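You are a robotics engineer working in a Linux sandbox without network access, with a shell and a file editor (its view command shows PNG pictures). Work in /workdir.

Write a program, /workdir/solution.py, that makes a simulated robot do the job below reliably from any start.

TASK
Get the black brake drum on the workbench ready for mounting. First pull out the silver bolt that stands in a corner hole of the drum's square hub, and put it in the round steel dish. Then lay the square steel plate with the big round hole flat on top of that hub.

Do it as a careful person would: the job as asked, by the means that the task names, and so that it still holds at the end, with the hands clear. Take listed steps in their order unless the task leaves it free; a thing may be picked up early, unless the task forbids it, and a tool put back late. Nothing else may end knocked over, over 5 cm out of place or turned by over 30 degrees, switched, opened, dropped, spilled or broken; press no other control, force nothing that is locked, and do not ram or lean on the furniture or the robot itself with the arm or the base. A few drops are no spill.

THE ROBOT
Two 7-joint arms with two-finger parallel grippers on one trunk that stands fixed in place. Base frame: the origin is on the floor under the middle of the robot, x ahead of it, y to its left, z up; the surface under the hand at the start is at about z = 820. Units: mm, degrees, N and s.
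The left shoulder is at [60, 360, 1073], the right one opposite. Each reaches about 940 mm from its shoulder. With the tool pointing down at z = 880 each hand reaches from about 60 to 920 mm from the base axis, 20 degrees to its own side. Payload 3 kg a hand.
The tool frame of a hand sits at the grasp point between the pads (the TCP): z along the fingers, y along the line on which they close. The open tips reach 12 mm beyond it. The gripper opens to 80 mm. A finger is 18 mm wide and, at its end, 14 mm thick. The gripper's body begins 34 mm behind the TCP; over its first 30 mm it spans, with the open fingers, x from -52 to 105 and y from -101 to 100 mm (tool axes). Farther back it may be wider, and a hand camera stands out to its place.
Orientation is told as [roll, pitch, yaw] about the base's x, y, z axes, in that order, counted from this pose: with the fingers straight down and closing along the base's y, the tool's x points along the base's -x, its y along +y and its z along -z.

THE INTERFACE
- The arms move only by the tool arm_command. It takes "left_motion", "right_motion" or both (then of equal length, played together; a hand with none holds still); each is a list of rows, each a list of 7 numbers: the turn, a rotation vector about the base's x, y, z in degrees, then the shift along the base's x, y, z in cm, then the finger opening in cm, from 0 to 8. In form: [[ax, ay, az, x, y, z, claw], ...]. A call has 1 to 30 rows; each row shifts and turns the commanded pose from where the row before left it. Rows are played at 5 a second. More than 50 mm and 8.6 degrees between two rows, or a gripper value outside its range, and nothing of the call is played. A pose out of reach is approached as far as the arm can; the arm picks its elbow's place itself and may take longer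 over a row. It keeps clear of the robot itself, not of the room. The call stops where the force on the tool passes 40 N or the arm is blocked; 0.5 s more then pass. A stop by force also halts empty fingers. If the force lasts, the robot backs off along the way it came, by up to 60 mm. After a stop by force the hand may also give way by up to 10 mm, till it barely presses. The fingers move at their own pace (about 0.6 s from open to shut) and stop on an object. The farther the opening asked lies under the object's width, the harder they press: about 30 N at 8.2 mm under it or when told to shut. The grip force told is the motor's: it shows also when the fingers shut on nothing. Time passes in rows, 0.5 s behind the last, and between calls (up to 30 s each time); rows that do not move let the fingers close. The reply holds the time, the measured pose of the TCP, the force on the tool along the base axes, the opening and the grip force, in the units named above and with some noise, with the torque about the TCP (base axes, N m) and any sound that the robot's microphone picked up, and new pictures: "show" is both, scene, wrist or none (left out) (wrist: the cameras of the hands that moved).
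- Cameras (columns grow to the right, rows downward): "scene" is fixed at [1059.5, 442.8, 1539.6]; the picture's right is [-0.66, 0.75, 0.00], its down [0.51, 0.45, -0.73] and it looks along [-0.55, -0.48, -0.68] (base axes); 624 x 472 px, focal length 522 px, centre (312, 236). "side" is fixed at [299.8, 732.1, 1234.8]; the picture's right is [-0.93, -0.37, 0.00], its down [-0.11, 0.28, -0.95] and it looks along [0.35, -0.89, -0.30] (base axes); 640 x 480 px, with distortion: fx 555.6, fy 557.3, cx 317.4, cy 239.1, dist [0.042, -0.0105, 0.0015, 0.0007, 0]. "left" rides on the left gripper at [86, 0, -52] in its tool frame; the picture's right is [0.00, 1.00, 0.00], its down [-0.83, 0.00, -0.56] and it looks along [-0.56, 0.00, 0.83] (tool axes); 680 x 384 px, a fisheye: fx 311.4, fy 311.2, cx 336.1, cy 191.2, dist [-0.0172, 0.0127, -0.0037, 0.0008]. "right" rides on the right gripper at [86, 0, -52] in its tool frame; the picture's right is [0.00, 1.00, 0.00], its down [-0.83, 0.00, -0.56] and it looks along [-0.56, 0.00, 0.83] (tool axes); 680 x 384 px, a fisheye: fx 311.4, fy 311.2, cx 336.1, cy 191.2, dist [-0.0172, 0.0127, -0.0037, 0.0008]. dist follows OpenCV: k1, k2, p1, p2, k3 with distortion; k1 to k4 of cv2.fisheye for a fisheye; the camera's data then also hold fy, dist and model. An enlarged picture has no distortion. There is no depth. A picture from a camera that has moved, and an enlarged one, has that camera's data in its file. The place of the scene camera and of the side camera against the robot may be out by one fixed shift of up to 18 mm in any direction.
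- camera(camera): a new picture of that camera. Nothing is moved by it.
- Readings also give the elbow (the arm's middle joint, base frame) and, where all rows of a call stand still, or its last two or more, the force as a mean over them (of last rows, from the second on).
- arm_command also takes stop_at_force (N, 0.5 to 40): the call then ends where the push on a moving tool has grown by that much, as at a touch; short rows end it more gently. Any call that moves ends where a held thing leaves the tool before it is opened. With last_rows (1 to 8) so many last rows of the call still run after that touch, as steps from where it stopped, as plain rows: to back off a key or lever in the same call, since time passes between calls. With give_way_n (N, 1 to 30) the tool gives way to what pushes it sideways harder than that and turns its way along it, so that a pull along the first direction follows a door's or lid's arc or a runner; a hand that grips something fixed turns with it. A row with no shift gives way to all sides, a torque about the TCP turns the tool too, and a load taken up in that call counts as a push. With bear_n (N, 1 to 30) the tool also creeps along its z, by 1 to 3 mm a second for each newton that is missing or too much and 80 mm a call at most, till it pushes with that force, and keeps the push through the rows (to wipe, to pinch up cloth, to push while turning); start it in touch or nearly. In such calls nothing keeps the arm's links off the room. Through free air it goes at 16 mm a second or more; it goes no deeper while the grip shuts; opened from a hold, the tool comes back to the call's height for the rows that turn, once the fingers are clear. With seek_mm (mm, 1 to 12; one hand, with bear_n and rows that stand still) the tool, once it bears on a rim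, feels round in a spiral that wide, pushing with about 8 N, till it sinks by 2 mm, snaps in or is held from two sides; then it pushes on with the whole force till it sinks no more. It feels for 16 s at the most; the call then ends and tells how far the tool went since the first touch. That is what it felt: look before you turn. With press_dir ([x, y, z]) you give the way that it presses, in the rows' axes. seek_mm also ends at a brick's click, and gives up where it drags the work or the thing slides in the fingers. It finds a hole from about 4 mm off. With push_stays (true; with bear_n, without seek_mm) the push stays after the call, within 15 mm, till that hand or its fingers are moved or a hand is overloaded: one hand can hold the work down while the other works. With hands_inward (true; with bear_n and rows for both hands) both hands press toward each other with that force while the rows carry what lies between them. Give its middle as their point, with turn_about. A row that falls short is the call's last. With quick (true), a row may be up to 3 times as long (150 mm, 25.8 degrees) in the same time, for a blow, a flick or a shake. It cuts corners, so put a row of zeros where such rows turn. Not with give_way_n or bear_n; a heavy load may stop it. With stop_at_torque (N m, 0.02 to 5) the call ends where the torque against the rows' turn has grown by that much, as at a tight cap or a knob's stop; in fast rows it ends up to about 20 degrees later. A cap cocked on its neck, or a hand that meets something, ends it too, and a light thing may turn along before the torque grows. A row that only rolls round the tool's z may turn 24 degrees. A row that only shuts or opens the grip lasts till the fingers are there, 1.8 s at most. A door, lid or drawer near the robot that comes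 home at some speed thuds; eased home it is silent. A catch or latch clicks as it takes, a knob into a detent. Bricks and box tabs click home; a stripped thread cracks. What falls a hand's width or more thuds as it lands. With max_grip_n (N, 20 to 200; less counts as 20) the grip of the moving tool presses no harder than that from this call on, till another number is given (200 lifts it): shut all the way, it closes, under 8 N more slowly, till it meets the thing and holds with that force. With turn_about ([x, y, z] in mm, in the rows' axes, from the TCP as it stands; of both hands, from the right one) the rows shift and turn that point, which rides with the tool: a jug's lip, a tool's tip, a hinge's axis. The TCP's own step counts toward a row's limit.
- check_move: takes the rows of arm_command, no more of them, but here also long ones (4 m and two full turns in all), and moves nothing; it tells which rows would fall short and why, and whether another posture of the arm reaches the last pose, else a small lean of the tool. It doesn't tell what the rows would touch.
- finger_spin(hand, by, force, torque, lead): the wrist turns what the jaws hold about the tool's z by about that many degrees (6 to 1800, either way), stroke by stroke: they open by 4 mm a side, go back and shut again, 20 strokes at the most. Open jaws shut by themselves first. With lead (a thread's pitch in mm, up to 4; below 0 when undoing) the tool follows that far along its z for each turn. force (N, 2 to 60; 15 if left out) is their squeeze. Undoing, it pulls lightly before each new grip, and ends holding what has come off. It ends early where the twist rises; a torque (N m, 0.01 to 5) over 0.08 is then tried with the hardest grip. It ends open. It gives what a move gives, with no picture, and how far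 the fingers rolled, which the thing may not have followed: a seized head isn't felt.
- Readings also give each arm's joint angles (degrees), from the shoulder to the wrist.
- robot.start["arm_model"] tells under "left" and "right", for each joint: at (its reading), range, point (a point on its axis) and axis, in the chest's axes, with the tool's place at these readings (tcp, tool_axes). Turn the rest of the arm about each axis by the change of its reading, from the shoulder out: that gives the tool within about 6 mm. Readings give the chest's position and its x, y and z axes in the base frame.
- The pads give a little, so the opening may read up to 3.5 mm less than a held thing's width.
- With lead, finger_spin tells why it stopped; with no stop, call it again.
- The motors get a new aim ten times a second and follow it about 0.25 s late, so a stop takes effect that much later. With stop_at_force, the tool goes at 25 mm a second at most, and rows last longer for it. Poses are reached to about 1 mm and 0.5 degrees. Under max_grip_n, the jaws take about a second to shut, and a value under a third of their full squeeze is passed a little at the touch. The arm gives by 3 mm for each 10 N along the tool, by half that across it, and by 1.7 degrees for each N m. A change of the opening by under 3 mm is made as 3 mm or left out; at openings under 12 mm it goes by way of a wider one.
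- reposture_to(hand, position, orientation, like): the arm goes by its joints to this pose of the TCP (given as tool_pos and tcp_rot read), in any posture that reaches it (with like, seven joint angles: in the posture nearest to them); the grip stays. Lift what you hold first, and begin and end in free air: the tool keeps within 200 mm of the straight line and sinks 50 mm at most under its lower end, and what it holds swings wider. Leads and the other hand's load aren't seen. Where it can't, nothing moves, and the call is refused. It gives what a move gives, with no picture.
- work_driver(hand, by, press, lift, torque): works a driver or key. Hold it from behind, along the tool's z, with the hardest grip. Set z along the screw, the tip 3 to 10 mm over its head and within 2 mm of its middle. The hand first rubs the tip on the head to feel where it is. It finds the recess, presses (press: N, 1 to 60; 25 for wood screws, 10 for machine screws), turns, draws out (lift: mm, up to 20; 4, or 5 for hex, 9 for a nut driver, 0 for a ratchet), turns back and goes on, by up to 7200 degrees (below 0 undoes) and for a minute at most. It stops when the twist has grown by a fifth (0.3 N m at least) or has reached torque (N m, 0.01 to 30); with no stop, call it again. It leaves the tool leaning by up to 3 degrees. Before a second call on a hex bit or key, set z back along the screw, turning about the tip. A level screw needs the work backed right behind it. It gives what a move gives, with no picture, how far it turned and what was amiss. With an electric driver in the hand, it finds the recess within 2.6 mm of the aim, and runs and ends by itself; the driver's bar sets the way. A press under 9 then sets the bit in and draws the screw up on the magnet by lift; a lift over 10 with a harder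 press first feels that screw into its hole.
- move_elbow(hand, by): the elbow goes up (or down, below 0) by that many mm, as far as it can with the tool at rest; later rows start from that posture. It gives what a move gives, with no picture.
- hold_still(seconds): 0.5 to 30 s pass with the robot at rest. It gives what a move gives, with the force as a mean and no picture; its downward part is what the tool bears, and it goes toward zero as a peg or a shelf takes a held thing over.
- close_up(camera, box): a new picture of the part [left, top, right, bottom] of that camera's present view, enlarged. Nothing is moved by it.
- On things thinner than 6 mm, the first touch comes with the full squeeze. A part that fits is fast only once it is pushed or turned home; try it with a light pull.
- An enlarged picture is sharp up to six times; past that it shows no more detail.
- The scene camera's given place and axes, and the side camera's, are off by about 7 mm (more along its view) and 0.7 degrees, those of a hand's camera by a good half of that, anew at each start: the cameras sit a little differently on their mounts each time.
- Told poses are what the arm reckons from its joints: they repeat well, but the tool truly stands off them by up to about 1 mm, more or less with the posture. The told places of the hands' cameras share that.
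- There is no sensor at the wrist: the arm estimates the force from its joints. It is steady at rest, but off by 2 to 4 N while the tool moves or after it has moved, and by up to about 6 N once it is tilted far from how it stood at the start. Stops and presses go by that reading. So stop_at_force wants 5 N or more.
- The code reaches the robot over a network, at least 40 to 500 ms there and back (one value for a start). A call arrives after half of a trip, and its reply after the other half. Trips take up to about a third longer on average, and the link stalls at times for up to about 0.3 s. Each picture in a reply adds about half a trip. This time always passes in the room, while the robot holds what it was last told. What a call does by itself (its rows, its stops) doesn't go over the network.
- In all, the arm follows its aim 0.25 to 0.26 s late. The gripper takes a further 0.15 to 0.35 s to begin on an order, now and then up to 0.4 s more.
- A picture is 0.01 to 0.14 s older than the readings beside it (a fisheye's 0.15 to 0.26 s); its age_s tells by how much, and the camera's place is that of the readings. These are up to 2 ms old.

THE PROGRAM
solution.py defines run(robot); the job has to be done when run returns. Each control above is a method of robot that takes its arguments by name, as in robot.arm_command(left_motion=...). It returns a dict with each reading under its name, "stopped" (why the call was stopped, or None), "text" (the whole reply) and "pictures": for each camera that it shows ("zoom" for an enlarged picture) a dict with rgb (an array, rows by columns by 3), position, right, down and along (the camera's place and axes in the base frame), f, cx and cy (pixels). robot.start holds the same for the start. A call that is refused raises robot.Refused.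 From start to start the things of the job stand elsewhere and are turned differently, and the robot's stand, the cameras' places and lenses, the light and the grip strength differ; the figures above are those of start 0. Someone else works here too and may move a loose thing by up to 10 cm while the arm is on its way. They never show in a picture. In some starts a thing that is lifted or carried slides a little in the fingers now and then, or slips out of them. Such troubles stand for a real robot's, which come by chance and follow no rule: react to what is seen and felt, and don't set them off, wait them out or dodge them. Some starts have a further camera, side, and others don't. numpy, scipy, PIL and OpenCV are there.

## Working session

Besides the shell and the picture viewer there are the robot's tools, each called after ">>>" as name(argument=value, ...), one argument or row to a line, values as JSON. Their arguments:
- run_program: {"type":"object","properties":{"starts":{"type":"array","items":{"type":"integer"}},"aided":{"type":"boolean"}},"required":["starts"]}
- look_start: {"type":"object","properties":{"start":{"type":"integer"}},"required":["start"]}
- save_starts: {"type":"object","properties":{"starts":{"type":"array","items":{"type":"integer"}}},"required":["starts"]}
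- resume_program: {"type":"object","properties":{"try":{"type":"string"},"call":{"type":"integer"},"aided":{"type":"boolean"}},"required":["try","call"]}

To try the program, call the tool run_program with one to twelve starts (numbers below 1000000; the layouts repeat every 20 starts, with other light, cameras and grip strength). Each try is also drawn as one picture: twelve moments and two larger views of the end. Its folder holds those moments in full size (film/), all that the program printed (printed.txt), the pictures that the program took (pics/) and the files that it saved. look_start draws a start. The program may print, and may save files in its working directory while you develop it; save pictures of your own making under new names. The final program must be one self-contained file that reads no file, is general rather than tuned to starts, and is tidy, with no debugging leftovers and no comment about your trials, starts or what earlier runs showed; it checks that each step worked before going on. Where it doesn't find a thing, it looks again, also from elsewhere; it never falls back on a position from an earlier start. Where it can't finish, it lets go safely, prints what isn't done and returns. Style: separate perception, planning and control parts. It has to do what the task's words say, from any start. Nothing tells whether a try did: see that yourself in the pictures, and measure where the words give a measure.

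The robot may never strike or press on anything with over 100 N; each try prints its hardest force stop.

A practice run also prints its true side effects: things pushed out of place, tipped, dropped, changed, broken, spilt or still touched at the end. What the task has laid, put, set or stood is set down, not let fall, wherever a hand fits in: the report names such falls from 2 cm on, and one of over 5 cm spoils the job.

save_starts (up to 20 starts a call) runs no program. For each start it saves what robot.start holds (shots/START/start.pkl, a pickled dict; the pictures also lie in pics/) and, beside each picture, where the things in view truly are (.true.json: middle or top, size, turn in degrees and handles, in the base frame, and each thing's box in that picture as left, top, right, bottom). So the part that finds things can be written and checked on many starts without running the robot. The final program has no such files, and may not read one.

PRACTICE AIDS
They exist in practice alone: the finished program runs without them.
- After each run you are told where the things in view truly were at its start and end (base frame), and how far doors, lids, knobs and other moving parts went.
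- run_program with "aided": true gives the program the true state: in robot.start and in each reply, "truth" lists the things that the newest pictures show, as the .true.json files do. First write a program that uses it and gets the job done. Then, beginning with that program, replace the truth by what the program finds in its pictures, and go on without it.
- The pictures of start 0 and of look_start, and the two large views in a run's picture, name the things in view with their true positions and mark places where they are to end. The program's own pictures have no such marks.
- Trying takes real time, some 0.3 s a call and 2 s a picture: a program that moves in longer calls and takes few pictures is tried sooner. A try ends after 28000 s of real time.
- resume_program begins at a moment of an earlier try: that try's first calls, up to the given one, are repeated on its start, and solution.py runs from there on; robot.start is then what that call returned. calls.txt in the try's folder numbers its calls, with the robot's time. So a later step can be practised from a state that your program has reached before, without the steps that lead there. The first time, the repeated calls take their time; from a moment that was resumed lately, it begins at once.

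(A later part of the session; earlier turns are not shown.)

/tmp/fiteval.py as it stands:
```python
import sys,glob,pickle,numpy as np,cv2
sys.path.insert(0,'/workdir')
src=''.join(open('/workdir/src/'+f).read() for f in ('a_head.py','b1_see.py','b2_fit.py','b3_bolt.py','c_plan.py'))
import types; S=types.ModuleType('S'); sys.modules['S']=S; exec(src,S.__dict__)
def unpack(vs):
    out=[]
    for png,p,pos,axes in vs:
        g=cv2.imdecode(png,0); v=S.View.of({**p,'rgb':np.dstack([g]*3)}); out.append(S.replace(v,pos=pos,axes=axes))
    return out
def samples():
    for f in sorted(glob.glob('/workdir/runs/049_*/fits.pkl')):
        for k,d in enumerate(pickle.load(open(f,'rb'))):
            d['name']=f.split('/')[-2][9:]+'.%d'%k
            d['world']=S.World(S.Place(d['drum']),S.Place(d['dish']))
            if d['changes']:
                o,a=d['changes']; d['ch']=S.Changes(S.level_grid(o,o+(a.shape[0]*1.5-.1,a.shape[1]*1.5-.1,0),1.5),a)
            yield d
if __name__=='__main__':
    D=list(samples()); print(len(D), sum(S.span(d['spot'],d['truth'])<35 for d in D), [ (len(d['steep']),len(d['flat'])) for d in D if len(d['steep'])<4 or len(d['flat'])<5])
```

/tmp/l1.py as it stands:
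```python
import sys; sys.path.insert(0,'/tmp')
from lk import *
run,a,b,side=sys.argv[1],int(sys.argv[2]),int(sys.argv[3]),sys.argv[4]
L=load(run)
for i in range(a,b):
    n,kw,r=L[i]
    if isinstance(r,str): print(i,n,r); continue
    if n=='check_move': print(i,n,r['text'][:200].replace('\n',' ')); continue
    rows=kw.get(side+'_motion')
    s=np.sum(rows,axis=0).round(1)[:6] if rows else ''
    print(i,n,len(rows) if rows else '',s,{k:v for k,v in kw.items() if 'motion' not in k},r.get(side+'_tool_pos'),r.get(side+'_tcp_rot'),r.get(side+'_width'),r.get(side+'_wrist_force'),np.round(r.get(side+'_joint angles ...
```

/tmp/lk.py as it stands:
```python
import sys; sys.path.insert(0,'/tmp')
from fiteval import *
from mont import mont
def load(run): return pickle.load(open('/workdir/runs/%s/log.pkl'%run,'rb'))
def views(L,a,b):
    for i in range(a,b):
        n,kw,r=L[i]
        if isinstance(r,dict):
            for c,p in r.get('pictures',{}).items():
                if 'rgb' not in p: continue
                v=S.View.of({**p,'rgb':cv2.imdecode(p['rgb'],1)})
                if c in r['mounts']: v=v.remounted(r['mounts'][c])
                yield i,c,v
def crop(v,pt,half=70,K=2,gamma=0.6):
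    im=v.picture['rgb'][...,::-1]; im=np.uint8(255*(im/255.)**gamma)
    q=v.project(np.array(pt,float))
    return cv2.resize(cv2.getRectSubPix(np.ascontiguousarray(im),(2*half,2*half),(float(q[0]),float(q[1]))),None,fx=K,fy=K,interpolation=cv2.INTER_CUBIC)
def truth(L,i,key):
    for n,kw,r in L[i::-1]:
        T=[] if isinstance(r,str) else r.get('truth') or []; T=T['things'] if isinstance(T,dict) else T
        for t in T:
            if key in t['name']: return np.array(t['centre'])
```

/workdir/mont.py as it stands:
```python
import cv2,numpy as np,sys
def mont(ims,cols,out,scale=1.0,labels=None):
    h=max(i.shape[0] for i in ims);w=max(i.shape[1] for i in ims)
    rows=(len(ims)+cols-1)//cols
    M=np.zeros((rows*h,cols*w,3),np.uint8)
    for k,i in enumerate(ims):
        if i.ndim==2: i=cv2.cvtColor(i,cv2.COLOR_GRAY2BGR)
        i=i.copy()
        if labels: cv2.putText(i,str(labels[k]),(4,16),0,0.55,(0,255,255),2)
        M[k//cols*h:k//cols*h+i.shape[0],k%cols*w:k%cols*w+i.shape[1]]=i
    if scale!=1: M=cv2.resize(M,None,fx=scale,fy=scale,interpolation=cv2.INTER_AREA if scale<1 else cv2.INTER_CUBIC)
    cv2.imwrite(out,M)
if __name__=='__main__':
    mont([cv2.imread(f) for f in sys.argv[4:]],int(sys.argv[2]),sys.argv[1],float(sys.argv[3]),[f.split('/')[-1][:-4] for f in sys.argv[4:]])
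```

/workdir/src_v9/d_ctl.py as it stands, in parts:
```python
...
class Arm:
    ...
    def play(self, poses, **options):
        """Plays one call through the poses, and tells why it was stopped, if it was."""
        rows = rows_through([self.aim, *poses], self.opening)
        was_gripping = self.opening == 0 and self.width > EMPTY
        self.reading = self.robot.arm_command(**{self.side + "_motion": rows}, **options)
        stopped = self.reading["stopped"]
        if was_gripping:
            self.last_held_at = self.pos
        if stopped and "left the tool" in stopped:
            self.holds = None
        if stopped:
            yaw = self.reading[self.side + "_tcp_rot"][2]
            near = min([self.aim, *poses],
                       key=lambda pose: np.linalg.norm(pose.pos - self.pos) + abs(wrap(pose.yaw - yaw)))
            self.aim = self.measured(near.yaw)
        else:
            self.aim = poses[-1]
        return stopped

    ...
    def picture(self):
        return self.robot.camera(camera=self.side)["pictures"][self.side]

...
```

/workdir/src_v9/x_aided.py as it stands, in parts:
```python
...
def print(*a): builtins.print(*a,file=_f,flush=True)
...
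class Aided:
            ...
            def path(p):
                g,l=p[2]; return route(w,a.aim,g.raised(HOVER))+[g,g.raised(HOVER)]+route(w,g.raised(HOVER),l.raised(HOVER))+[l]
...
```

>>> run_program(
  starts=[760905],
  aided=true,
)

```text
start 760905: the program ran to its end; ended at 453 s after 320 calls; force stops 0; side effects: drum right bolt1 was dropped, not set down; silver flange bolt was let fall 9 cm into its place; picture: runs/069_start760905/film.png
truly, at the start (base frame, mm): silver flange bolt middle [711.0, -111.0, 939.0], turned -138.0 degrees; steel parts dish middle [532.0, 21.0, 841.0], turned 123.0 degrees; steel setting plate middle [842.0, 377.0, 825.0], turned 160.0 degrees; right brake drum middle [759.0, -116.0, 888.0], turned -137.0 degrees; washer middle [520.0, -17.0, 835.0], turned 118.0 degrees; nut middle [521.0, 16.0, 838.0], turned -172.0 degrees; nut middle [561.0, 9.0, 838.0], turned 128.0 degrees; washer middle [495.0, 35.0, 835.0], turned 118.0 degrees; nut middle [544.0, 51.0, 838.0], turned 158.0 degrees
truly, at the end (base frame, mm): silver flange bolt middle [584.0, -14.0, 855.0], turned 97.0 degrees; steel parts dish middle [534.0, 20.0, 841.0], turned 123.0 degrees; steel setting plate middle [760.0, -116.0, 947.0], turned -145.0 degrees; right brake drum middle [759.0, -116.0, 888.0], turned -137.0 degrees
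[48 72s] Trouble: the right arm was stopped (stopped in row 12 (right hand): the held thing left the tool).
[106 145s] insp v9 r232 s0.51 l100 err 1 tr 231
[124 185s] Trouble: the bolt did not get down into the dish.
[135 196s] Trouble: the bolt did not get down into the dish.
[146 207s] Trouble: the bolt did not get down into the dish.
[189 260s] insp v9 r269 s0.36 l170 err 71 tr 203
[189 260s] Trouble: the bolt does not show where it was laid in the dish.
[246 335s] insp v9 r204 s0.47 l150 err 1 tr 204
[246 335s] The bolt lies in the dish, and is left there.
```

```bash
cd /workdir; python3 /tmp/l1.py 069_start760905 106 162 right | grep -v check_move | sed 's/\[[-0-9, ]*\] \(None\|stopped\)/\1/; s/arm_command/ac/' | cut -c1-200; python3 - <<'E'
import sys; sys.path.insert(0,'/tmp')
from lk import *
L=load('069_start760905'); ims=[]
for i,c,v in views(L,105,165):
    if c!='right': continue
    t=truth(L,i,'silver'); im=v.picture['rgb'][...,::-1][:,140:540].copy(); im=cv2.resize(im,None,fx=.85,fy=.85); cv2.putText(im,'%d %s'%(i,t),(4,14),0,.45,(0,255,255),1); ims.append(im)
while len(ims)%4: ims.append(ims[0]*0)
ims=ims[:16]
cv2.imwrite('/tmp/m.png',np.vstack([np.hstack(ims[i:i+4]) for i in range(0,len(ims),4)]))
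E
```

```text
106 camera   {'camera': 'right'} None None None None None
109 ac 6 [ 0.   0.  31.4  1.1 -2.2 -2.1] {} [552.0, 12.7, 908.3] [-0.4, 0.2, -26.2] 80.0 [-1.0, 0.6, 0.8] None
110 ac 1 [0. 0. 0. 0. 0. 0.] {} [551.8, 12.8, 908.2] [-0.4, 0.2, -26.2] 30.9 [-1.1, 0.7, 0.9] None
111 ac 28 [ 0.   0.   0.   0.   0.  -5.5] {'stop_at_force': 6.0} [551.9, 13.0, 852.7] [-0.4, 0.2, -26.3] 30.9 [0.9, -0.2, 1.7] None
112 ac 1 [ 0.   0.   0.   0.   0.  -0.2] {'stop_at_force': 6.0} [552.0, 12.8, 850.4] [-0.4, 0.2, -26.3] 30.9 [0.4, -0.2, 0.5] None
113 ac 1 [0. 0. 0. 0. 0. 0.] {} [552.1, 12.8, 850.3] [-0.4, 0.2, -26.3] 17.4 [0.4, -0.2, 0.6] None
114 ac 6 [0.  0.  0.  0.  0.  1.2] {'stop_at_force': 10.0} [551.7, 12.7, 861.9] [-0.4, 0.2, -26.2] 17.4 [0.1, 0.5, -0.7] None
115 ac 6 [0.  0.  0.  0.  0.  4.5] {} [551.8, 12.6, 906.7] [-0.4, 0.2, -26.2] 17.4 [-1.0, 0.3, -0.3] None
117 ac 15 [ 0.   0.  65.  -0.3  2.4  6. ] {} [548.9, 36.3, 967.3] [-0.4, 0.1, 38.8] 17.4 [-0.2, 0.5, -0.6] None
118 camera   {'camera': 'right'} None None None None None
120 ac 4 [ 0.   0.  15.   0.2 -2.6 -5.5] {} [550.2, 9.9, 912.5] [-0.4, 0.1, 53.8] 17.4 [-1.4, -0.2, 1.7] None
121 ac 1 [ 0.  0.  0.  0.  0. -1.] {} [550.3, 9.9, 902.1] [-0.4, 0.1, 53.7] 17.4 [-0.7, 0.6, 0.2] None
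122 camera   {'camera': 'right'} None None None None None
123 ac 28 [ 0.   0.   0.  -0.  -0.  -5.5] {'stop_at_force': 6.0} [550.8, 10.7, 888.4] [-0.6, -0.1, 53.7] 17.4 [-0.5, 1.2, 0.5] stopped in row 10 (right hand): the force on the tool changed by as much 
124 ac 22 [-0.1  0.1  0.2 -0.1 -0.2 -4.3] {'stop_at_force': 6.0} [550.7, 10.6, 888.4] [-0.6, -0.3, 53.8] 17.4 [0.3, 1.1, 0.5] stopped in row 3 (right hand): the force on the tool changed by as much as
125 ac 1 [0. 0. 0. 0. 0. 0.] {} [549.9, 9.6, 888.5] [-0.5, 0.2, 53.8] 17.4 [0.3, 0.9, 1.7] None
126 ac 7 [0.  0.  0.  0.  0.  5.5] {} [550.3, 10.1, 942.8] [-0.5, 0.2, 53.8] 17.4 [1.0, 0.4, 0.1] None
128 ac 4 [ -0.2   0.2 -14.9  -0.3   2.3   2.6] {} [546.6, 33.4, 968.1] [-0.5, 0.6, 39.1] 15.1 [0.9, -0.7, 0.9] None
129 camera   {'camera': 'right'} None None None None None
131 ac 4 [ 0.   0.  15.   0.3 -2.1 -5.5] {} [549.5, 12.8, 914.3] [-0.6, 0.2, 53.9] 15.1 [0.1, 1.0, 0.3] None
132 ac 1 [ 0.  0.  0.  0. -0. -1.] {} [549.2, 13.1, 903.5] [-0.6, 0.2, 53.8] 15.1 [-0.1, 0.3, 1.2] None
133 camera   {'camera': 'right'} None None None None None
134 ac 28 [ 0.   0.   0.  -0.   0.  -5.5] {'stop_at_force': 6.0} [549.8, 13.0, 887.3] [-0.8, 0.1, 53.8] 15.1 [0.0, 0.7, 0.7] stopped in row 11 (right hand): the force on the tool changed by as much as
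135 ac 22 [ 0.1 -0.1  0.1  0.   0.  -4.2] {'stop_at_force': 6.0} [550.6, 13.9, 887.4] [-0.4, 0.3, 53.8] 15.1 [-0.3, 1.2, 0.2] stopped in row 4 (right hand): the force on the tool changed by as much as
136 ac 1 [0. 0. 0. 0. 0. 0.] {} [549.7, 13.2, 887.5] [-0.4, 0.3, 53.8] 15.1 [-0.1, 0.6, -0.7] None
137 ac 7 [0.  0.  0.  0.  0.  5.5] {} [549.8, 12.8, 941.9] [-0.4, 0.3, 53.8] 15.1 [-0.5, 1.1, -0.5] None
139 ac 4 [  0.2  -0.2 -14.8  -0.3   2.    2.7] {} [546.8, 32.8, 969.2] [-0.4, 0.2, 39.3] 15.1 [0.6, 0.7, -0.7] None
140 camera   {'camera': 'right'} None None None None None
142 ac 4 [ 0.   0.  15.   0.2 -2.1 -5.5] {} [548.8, 12.2, 913.1] [-0.4, 0.3, 54.0] 15.1 [-1.0, 0.4, 1.6] None
143 ac 1 [ 0.  0.  0.  0.  0. -1.] {} [548.9, 11.7, 903.7] [-0.4, 0.0, 54.4] 15.1 [-0.7, 0.4, 1.0] None
144 camera   {'camera': 'right'} None None None None None
145 ac 28 [ 0.   0.   0.   0.  -0.  -5.5] {'stop_at_force': 6.0} [549.2, 12.4, 887.2] [-0.5, 0.0, 54.3] 15.1 [-0.4, 1.8, 2.2] stopped in row 12 (right hand): the force on the tool changed by as much a
146 ac 22 [ 0.   0.  -0.3  0.1  0.1 -4.2] {'stop_at_force': 6.0} [549.1, 12.3, 886.6] [-0.4, 0.1, 54.3] 15.1 [-0.5, 0.2, -1.1] stopped in row 3 (right hand): the force on the tool changed by as much a
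147 ac 1 [0. 0. 0. 0. 0. 0.] {} [549.2, 12.5, 887.0] [-0.4, 0.0, 54.3] 15.1 [-0.5, 0.1, -1.1] None
148 ac 7 [0.  0.  0.  0.  0.  5.5] {} [549.1, 12.2, 941.8] [-0.4, 0.0, 54.3] 15.1 [-0.4, 1.5, -0.1] None
150 ac 4 [  0.1  -0.1 -15.4  -0.2   2.2   2.7] {} [547.5, 34.0, 969.6] [-0.4, 0.0, 39.1] 15.1 [1.0, 0.3, 0.6] None
151 camera   {'camera': 'right'} None None None None None
153 ac 4 [ 0.   0.  15.   0.3 -2.1 -5.5] {} [550.4, 12.3, 914.4] [-0.4, -0.2, 53.9] 15.1 [0.1, 0.8, 0.1] None
154 ac 1 [ 0.  0.  0.  0.  0. -1.] {} [550.7, 12.5, 904.4] [-0.4, -0.2, 53.8] 15.1 [-0.6, 0.4, 0.8] None
155 camera   {'camera': 'right'} None None None None None
156 ac 28 [ 0.   0.   0.  -0.   0.1 -5.5] {'stop_at_force': 6.0} [550.8, 13.0, 854.4] [-0.4, -0.1, 53.9] 15.1 [-0.7, -0.3, 2.3] stopped in row 27 (right hand): the force on the tool changed by as much
157 ac 5 [-0.1  0.1  0.  -0.1  0.  -0.9] {'stop_at_force': 6.0} [550.9, 13.2, 854.4] [-0.4, -0.1, 53.9] 15.1 [-0.6, 0.1, 2.7] stopped in row 4 (right hand): the force on the tool changed by as much as
158 camera   {'camera': 'right'} None None None None None
159 ac 1 [0. 0. 0. 0. 0. 0.] {} [549.6, 13.6, 854.4] [-0.4, -0.2, 53.9] 25.8 [-2.4, 1.9, 2.9] None
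160 ac 7 [0.  0.  0.  0.  0.  5.5] {} [550.5, 12.9, 909.5] [-0.4, -0.2, 53.8] 26.0 [-0.2, 0.1, 0.6] None
161 ac 1 [0. 0. 0. 0. 0. 0.] {} [550.4, 13.0, 908.7] [-0.4, -0.2, 53.8] 80.0 [0.2, -0.3, 0.3] None
```

View /tmp/m.png

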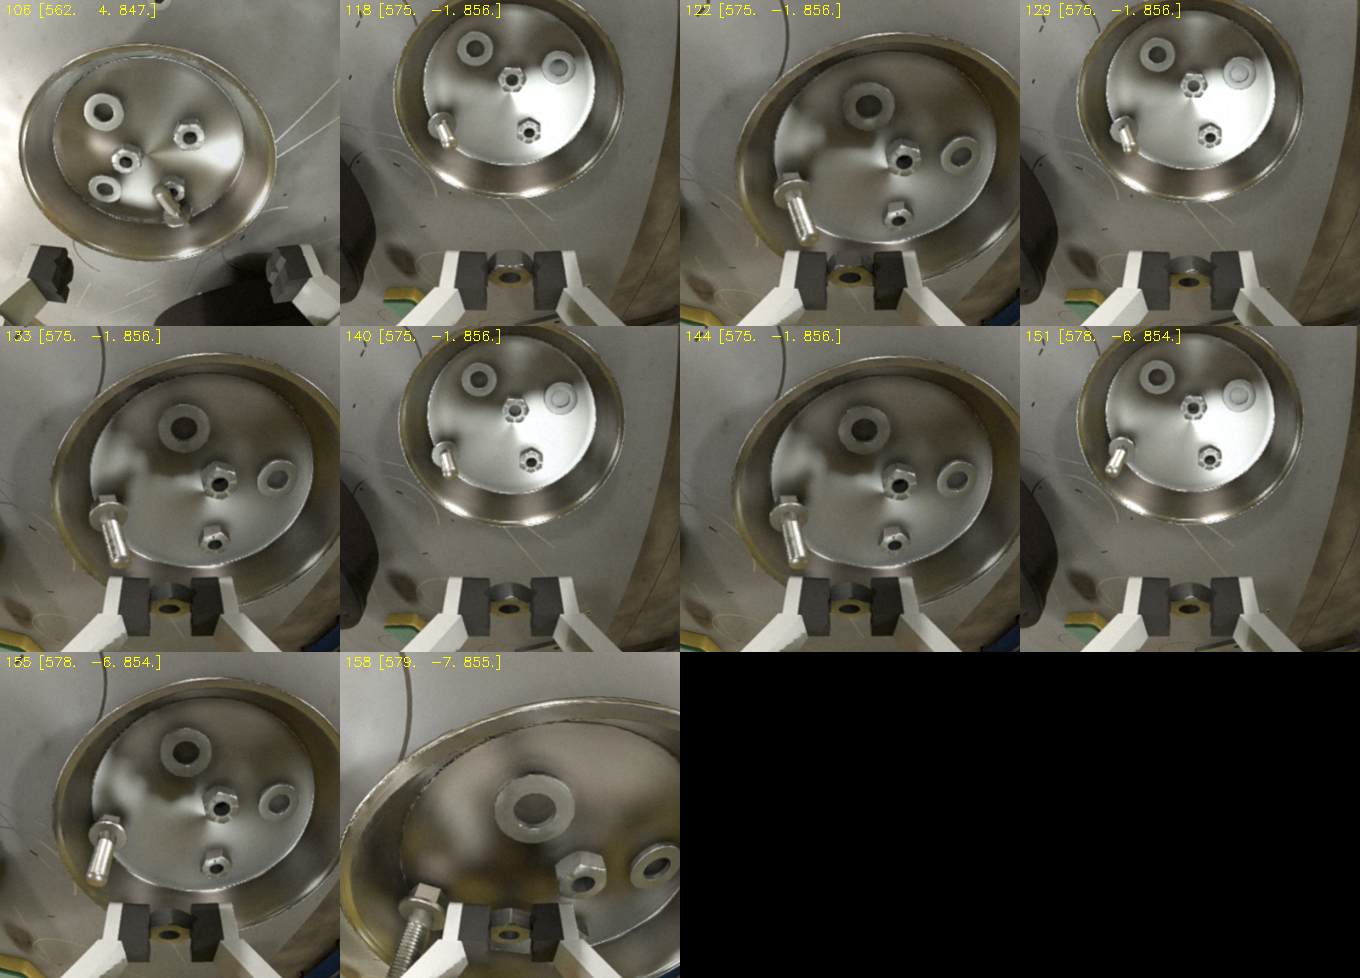

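```bash
cd /workdir; sed -n '/^class Pinch/,/^def drum_slides/p' src/c_plan.py; grep -n "^@dataclass" -A1 src/c_plan.py | grep class
```

```text
49:@dataclass
50-class World:
224:@dataclass(frozen=True)
225-class Grasp(Pose):
413:@dataclass(frozen=True)
414-class Transfer:
```

```bash
cd /workdir; sed -n 222,310p src/c_plan.py; python3 - <<'E'
import pickle,glob,numpy as np
# widths after each loose pick in the logged runs: opening asked -> width shut to
out=[]
for f in sorted(glob.glob('/workdir/runs/0[4-6]*/log.pkl')):
    try: L=pickle.load(open(f,'rb'))
    except Exception: continue
    for i in range(3,len(L)-1):
        n,kw,r=L[i]
        if n!='arm_command' or not isinstance(r,dict): continue
        side='left' if 'left_motion' in kw else 'right'; rows=kw[side+'_motion']
        if len(rows)==1 and rows[0][6]==0 and L[i+1][0]=='arm_command' and L[i+1][1].get('stop_at_force')==10.0 and L[i-1][0]=='arm_command':
            prev=list(L[i-1][1].get(side+'_motion',[[0]*7]))[-1][6]
            if abs(prev-3.4)<1e-6 or prev==0: continue
            def tr(j):
                for n2,k2,r2 in L[j:j+12]:
                    T=[] if isinstance(r2,str) else r2.get('truth') or []; T=T['things'] if isinstance(T,dict) else T
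                    if T:
                        for t in T:
                            if 'silver' in t['name']: return np.linalg.norm(np.array(t['centre'])-r2[side+'_tool_pos']) if side+'_tool_pos' in r2 else t['centre'][2]
            out.append((round(prev*10),r[side+'_width'],f.split('/')[3],i,r[side+'_tool_pos'][2],tr(i)))
pickle.dump(out,open('/tmp/w.pkl','wb'))
import collections
D=collections.defaultdict(list)
for o in out: D[o[0]].append(o)
for k in sorted(D): print(k,' '.join('%.0f%s'%(o[1],'' if o[5] is None or o[5]>880 or o[5]<40 else '!') for o in sorted(D[k],key=lambda o:o[1])))
E
```

```text
@dataclass(frozen=True)
class Grasp(Pose):
    """A pose of the tool, and the opening with which the fingers come down to it."""
    opening: float = 0.0


def bolt_between_pads(bolt, pose):
    """How pads at that pose would meet a loose bolt: a cost, the height of the touch, and its span along their line."""
    local = bolt.seen_from(pose)
    way = local.axes[:, 2]
    along, radius = BOLT_RINGS.T
    x, y, _ = (local.pos + along[:, None] * way).T
    ahead, aside = (radius * np.sqrt(max(1 - part ** 2, 0)) for part in way[:2])
    on_pads, near = abs(x) < FINGER_HALF_WIDTH - 1, abs(x) - ahead < FINGER_HALF_WIDTH + 2
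    if not on_pads.any():
        return np.inf, 0.0, (0.0, 0.0)
    ring = np.argmax(on_pads * (radius - abs(x) / 20))
    cost = min(3 * abs(way[1]), 13 - 12 * abs(way[1])) + abs(x[ring]) / 8 + abs(along[ring]) / 25
    cost += 0.5 * (radius[near].max() > radius[ring])
    return cost, bolt.above(along[ring])[2], ((y - aside)[near].min(), (y + aside)[near].max())


def straddles(pose, low, high):
    """(cost, grasp) of the ways, best first, to have the fingers round a span of their line.

    Close to a wall, one finger of the wide open hand can rake a thing in.
    """
    wide = 77 - (high - low)
    for depth, (left, right) in itertools.product((8, 5, 3), ((9, 9), (3, 9), (9, 3), (3, 3), (3, wide), (wide, 3))):
        middle = pose.to_base((0, (low - left + high + right) / 2, 0)) - depth * UP
        cost = (8 - depth) / 5 + (abs(9 - left) + abs(9 - right)) / 12
        yield cost, Grasp(middle, pose.yaw, pose.tilt, high - low + left + right)


def loose_grasps(reach, world, bolt, contents):
    """(cost, grasp) of the ways to take a bolt that lies, leans or stands somewhere, best across its shank.

    contents: the chart of the dish, whose other things the fingers should keep off.
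    """
    def sweep(grasp, width):
        return grasp.to_base(box_points((-7, 0, 7), np.linspace(-0.5, 0.5, 11) * width, (TIP_LENGTH,)))

    def has_room(grasp):
        fingers = grasp.to_base(finger_points(grasp.opening))
        swept = np.vstack([sweep(grasp, grasp.opening) + 3 * UP] + [fingers + lift * UP for lift in (3, 13, 23, 33)])
        return (world.gap(grasp.to_base(HAND_POINTS), 0, DRUM_IN_DETAIL) > 1
                and world.gap(swept, 0, DRUM_IN_DETAIL, True) > 1.5)

    others = contents.without(bolt.to_base(BOLT_RINGS[:, :1] * UP), 13)
    yaws = reach.yaws(bolt.pos, 10) + wrap(bearing(bolt.axes[:, 2]) - reach.direction(bolt.pos), 10)
    for yaw, tilt, ahead in itertools.product(yaws, (0, -7, -14, -21, 12, 25, 38), range(-28, 29, 4)):
        pose = Pose(bolt.pos + heading(yaw) * (ahead + 5 * np.sin(np.radians(tilt))), yaw, tilt).raised(5)
        cost, z, (low, high) = bolt_between_pads(bolt, pose)
        pose = pose.at_height(z + pose.tip_drop)
        cost += abs(tilt) / 20 + reach.strain(pose, pose.raised(HOVER))
        if np.isfinite(cost) and world.gap(pose.to_base(HAND_POINTS), 0, DRUM_IN_DETAIL) > -20:
            options = straddles(pose, low, high)
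            if span(bolt.pos, world.dish.pos) < DISH_RADIUS:
                options = sorted(((more + 15 * others.share_taken(sweep(grasp, grasp.opening + 26)), grasp)
                                  for more, grasp in options), key=lambda option: option[0])
            for more, grasp in itertools.islice((option for option in options if has_room(option[1])), 1):
                yield cost + more + reach.crowding(grasp, world, 1.0, DRUM_IN_DETAIL), grasp


def touch_pose(pose, point):
    """The pose, turned like `pose`, that has the lowest edge of the shut finger tips at a point."""
    return pose.shifted(point - pose.to_base((-FINGER_HALF_WIDTH * np.sign(pose.tilt), 0, TIP_LENGTH)))


def away_from_wall(bolt, dish):
    """The way in which a lying bolt has to roll to get nearer to the middle of the dish."""
    across = heading(bearing(bolt.axes[:, 2]) + 90)
    return across if across @ (dish.pos - bolt.pos) > 0 else -across


def rollings(reach, world, bolt):
    """(cost, pose) of the ways to put the shut finger tips on the flange of a bolt that lies along the wall of the
    dish. There are none where a finger fits between the two."""
    way = away_from_wall(bolt, world.dish)
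    if bolt.lean < 60 or span(bolt.pos - 22 * way, world.dish.pos) < DISH_FLOOR_RADIUS - 2:
        return
    crest = np.append(bolt.above(6)[:2], BENCH_Z + DISH_FLOOR + 2 * FLANGE_RADIUS)
    for turns, inward in itertools.product((-2, -1, 0, 1, 2), (-2, 0, 2, 4, 6)):
        pose = touch_pose(Pose(crest, bearing(way) + 90 + 180 * turns), crest + inward * way)
        if world.dish_gap(pose.to_base(finger_points(0))).min() > 2.5:
            yield inward / 4 + reach.strain(pose, pose.raised(HOVER)) + reach.crowding(pose, world), pose

16 8
22 8 8
27 16 20
28 7 8 8 8 8 8 8 8 8 8 8 8 8 8 8 8 8 8 8 8 8 8 8 8 8 8 8 8 8 8 8 8 8 8 8 8 8 8 11 14 15 15 17
29 8 8 20
30 8
31 8 8 8 8 17
33 19
34 8 14
35 8 8 8 22
37 8 8
39 8 14 18! 19 19 19 19 19 19 19 19 19 20 20 20 20 20 20 20 20 20 20 20 20 20 20 20 20 20 25 34
40 8
42 20
44 20
46 15
49 1 20
53 41
54 19
55 41 41 41 41 41 41 41 42
59 23!
61 20 41 41 41 41 41 41 41 41 41 41 42 42 43 48
80 74
```

```bash
cd /workdir && ls && wc -l src/*.py && diff -r src src_v9 | head -150
```

```text
D.pkl
I19.pkl
I21.pkl
R25.pkl
__pycache__
build.sh
ds.py
ed.py
geo.py
h.py
lg.py
mont.py
o.txt
pics
runs
shots
solution.py
src
src_v5
src_v6
src_v7
src_v8
src_v9
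start0
t1.py
t10.py
t11.py
t12.py
t13.py
t14.py
t14_new.py
t15.py
t16.py
t17.py
t18.py
t19.py
t2.py
t20.py
t21.py
t22.py
t23.py
t24.py
t25.py
t26.py
t27.py
t28.py
t29.py
t3.py
t30.py
t31.py
t32.py
t33.py
t4.py
t5.py
t6.py
t7.py
t8.py
t9.py
tab.py
v
v5_solution.py
v6_solution.py
v7_solution.py
v8_solution.py
v9_solution.py
x1.py
x2.py
xlib.py
   158 src/a_head.py
   176 src/b1_see.py
   235 src/b2_fit.py
   122 src/b3_bolt.py
   542 src/c_plan.py
   178 src/d_ctl.py
   695 src/e_job.py
   108 src/x_aided.py
    10 src/x_caught.py
    28 src/x_dev.py
     5 src/x_dev2.py
    30 src/x_drop.py
     1 src/x_few.py
    76 src/x_gather.py
     3 src/x_leave.py
     8 src/x_off.py
    54 src/x_over.py
    24 src/x_probe.py
   115 src/x_pull.py
    15 src/x_quiet.py
     9 src/x_resume.py
    30 src/x_rim.py
    22 src/x_score.py
    13 src/x_slow.py
    17 src/x_survey.py
    20 src/x_thread.py
    21 src/x_trace.py
    21 src/x_under.py
    20 src/x_unwind.py
    42 src/x_wall.py
  2798 total
diff -r src/b3_bolt.py src_v9/b3_bolt.py
23,26d22
<     def assumed_at(self, point):
<         """These changes, with a clear one taken for granted about a point that could not be compared."""
<         return replace(self, amounts=self.amounts + 0.3 * (span(self.grid, point) < 16))
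< 
37,38c33,34
< def change_under_drum(pairs, drum, least):
<     """The spot of the bench, under the drum or at its foot, that has changed that much between the views; or None."""
---
> def change_under_drum(pairs, drum):
>     """The spot of the bench, under the drum or at its foot, that has clearly changed between the views; or None."""
44c40
<     return next((spot for spot in spots if changes.at(spot[None])[0] > least), None)
---
>     return next((spot for spot in spots if changes.at(spot[None])[0] > 0.12), None)
47d42
< FAINT_CHANGE, CLEAR_CHANGE = 0.12, 0.27
diff -r src/e_job.py src_v9/e_job.py
177,178c177
<         self.blind_spot = None      # where the bolt was in those views, and would not show as a change
<         self.trusted = BOLT_SURE    # the score from which a sighting of the bolt outweighs a change under the drum
---
>         self.blind_spots = []       # where the bolt lay loose in those views, and would not show as a change
230d228
<         self.blind_spot = bolt_space.mean(axis=0)
289,290c287,288
<         for spot in [*(head - 12 * UP for head in heads), *changes.spots(), self.blind_spot]:
<             fits.append(self.inspect(spot, changes.assumed_at(self.blind_spot)))
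---
>         for spot in [*(head - 12 * UP for head in heads), *self.blind_spots, *changes.spots()]:
>             fits.append(self.inspect(spot, changes))
297,298c295,296
<         hidden = change_under_drum(pairs, world.drum, CLEAR_CHANGE if bolt.score > BOLT_LIKELY else FAINT_CHANGE)
<         if hidden is not None and bolt.score < self.trusted:
---
>         hidden = change_under_drum(pairs, world.drum) if bolt.score < BOLT_SURE else None
>         if hidden is not None:
380d377
<             self.trusted = BOLT_LIKELY
383a381
>         self.blind_spots = [bolt.pos]
diff -r src/x_over.py src_v9/x_over.py
42,43c42,43
< def change_under_drum(pairs, drum, least):
<     s = _cud(pairs, drum, least)
---
> def change_under_drum(pairs, drum):
>     s = _cud(pairs, drum)
```

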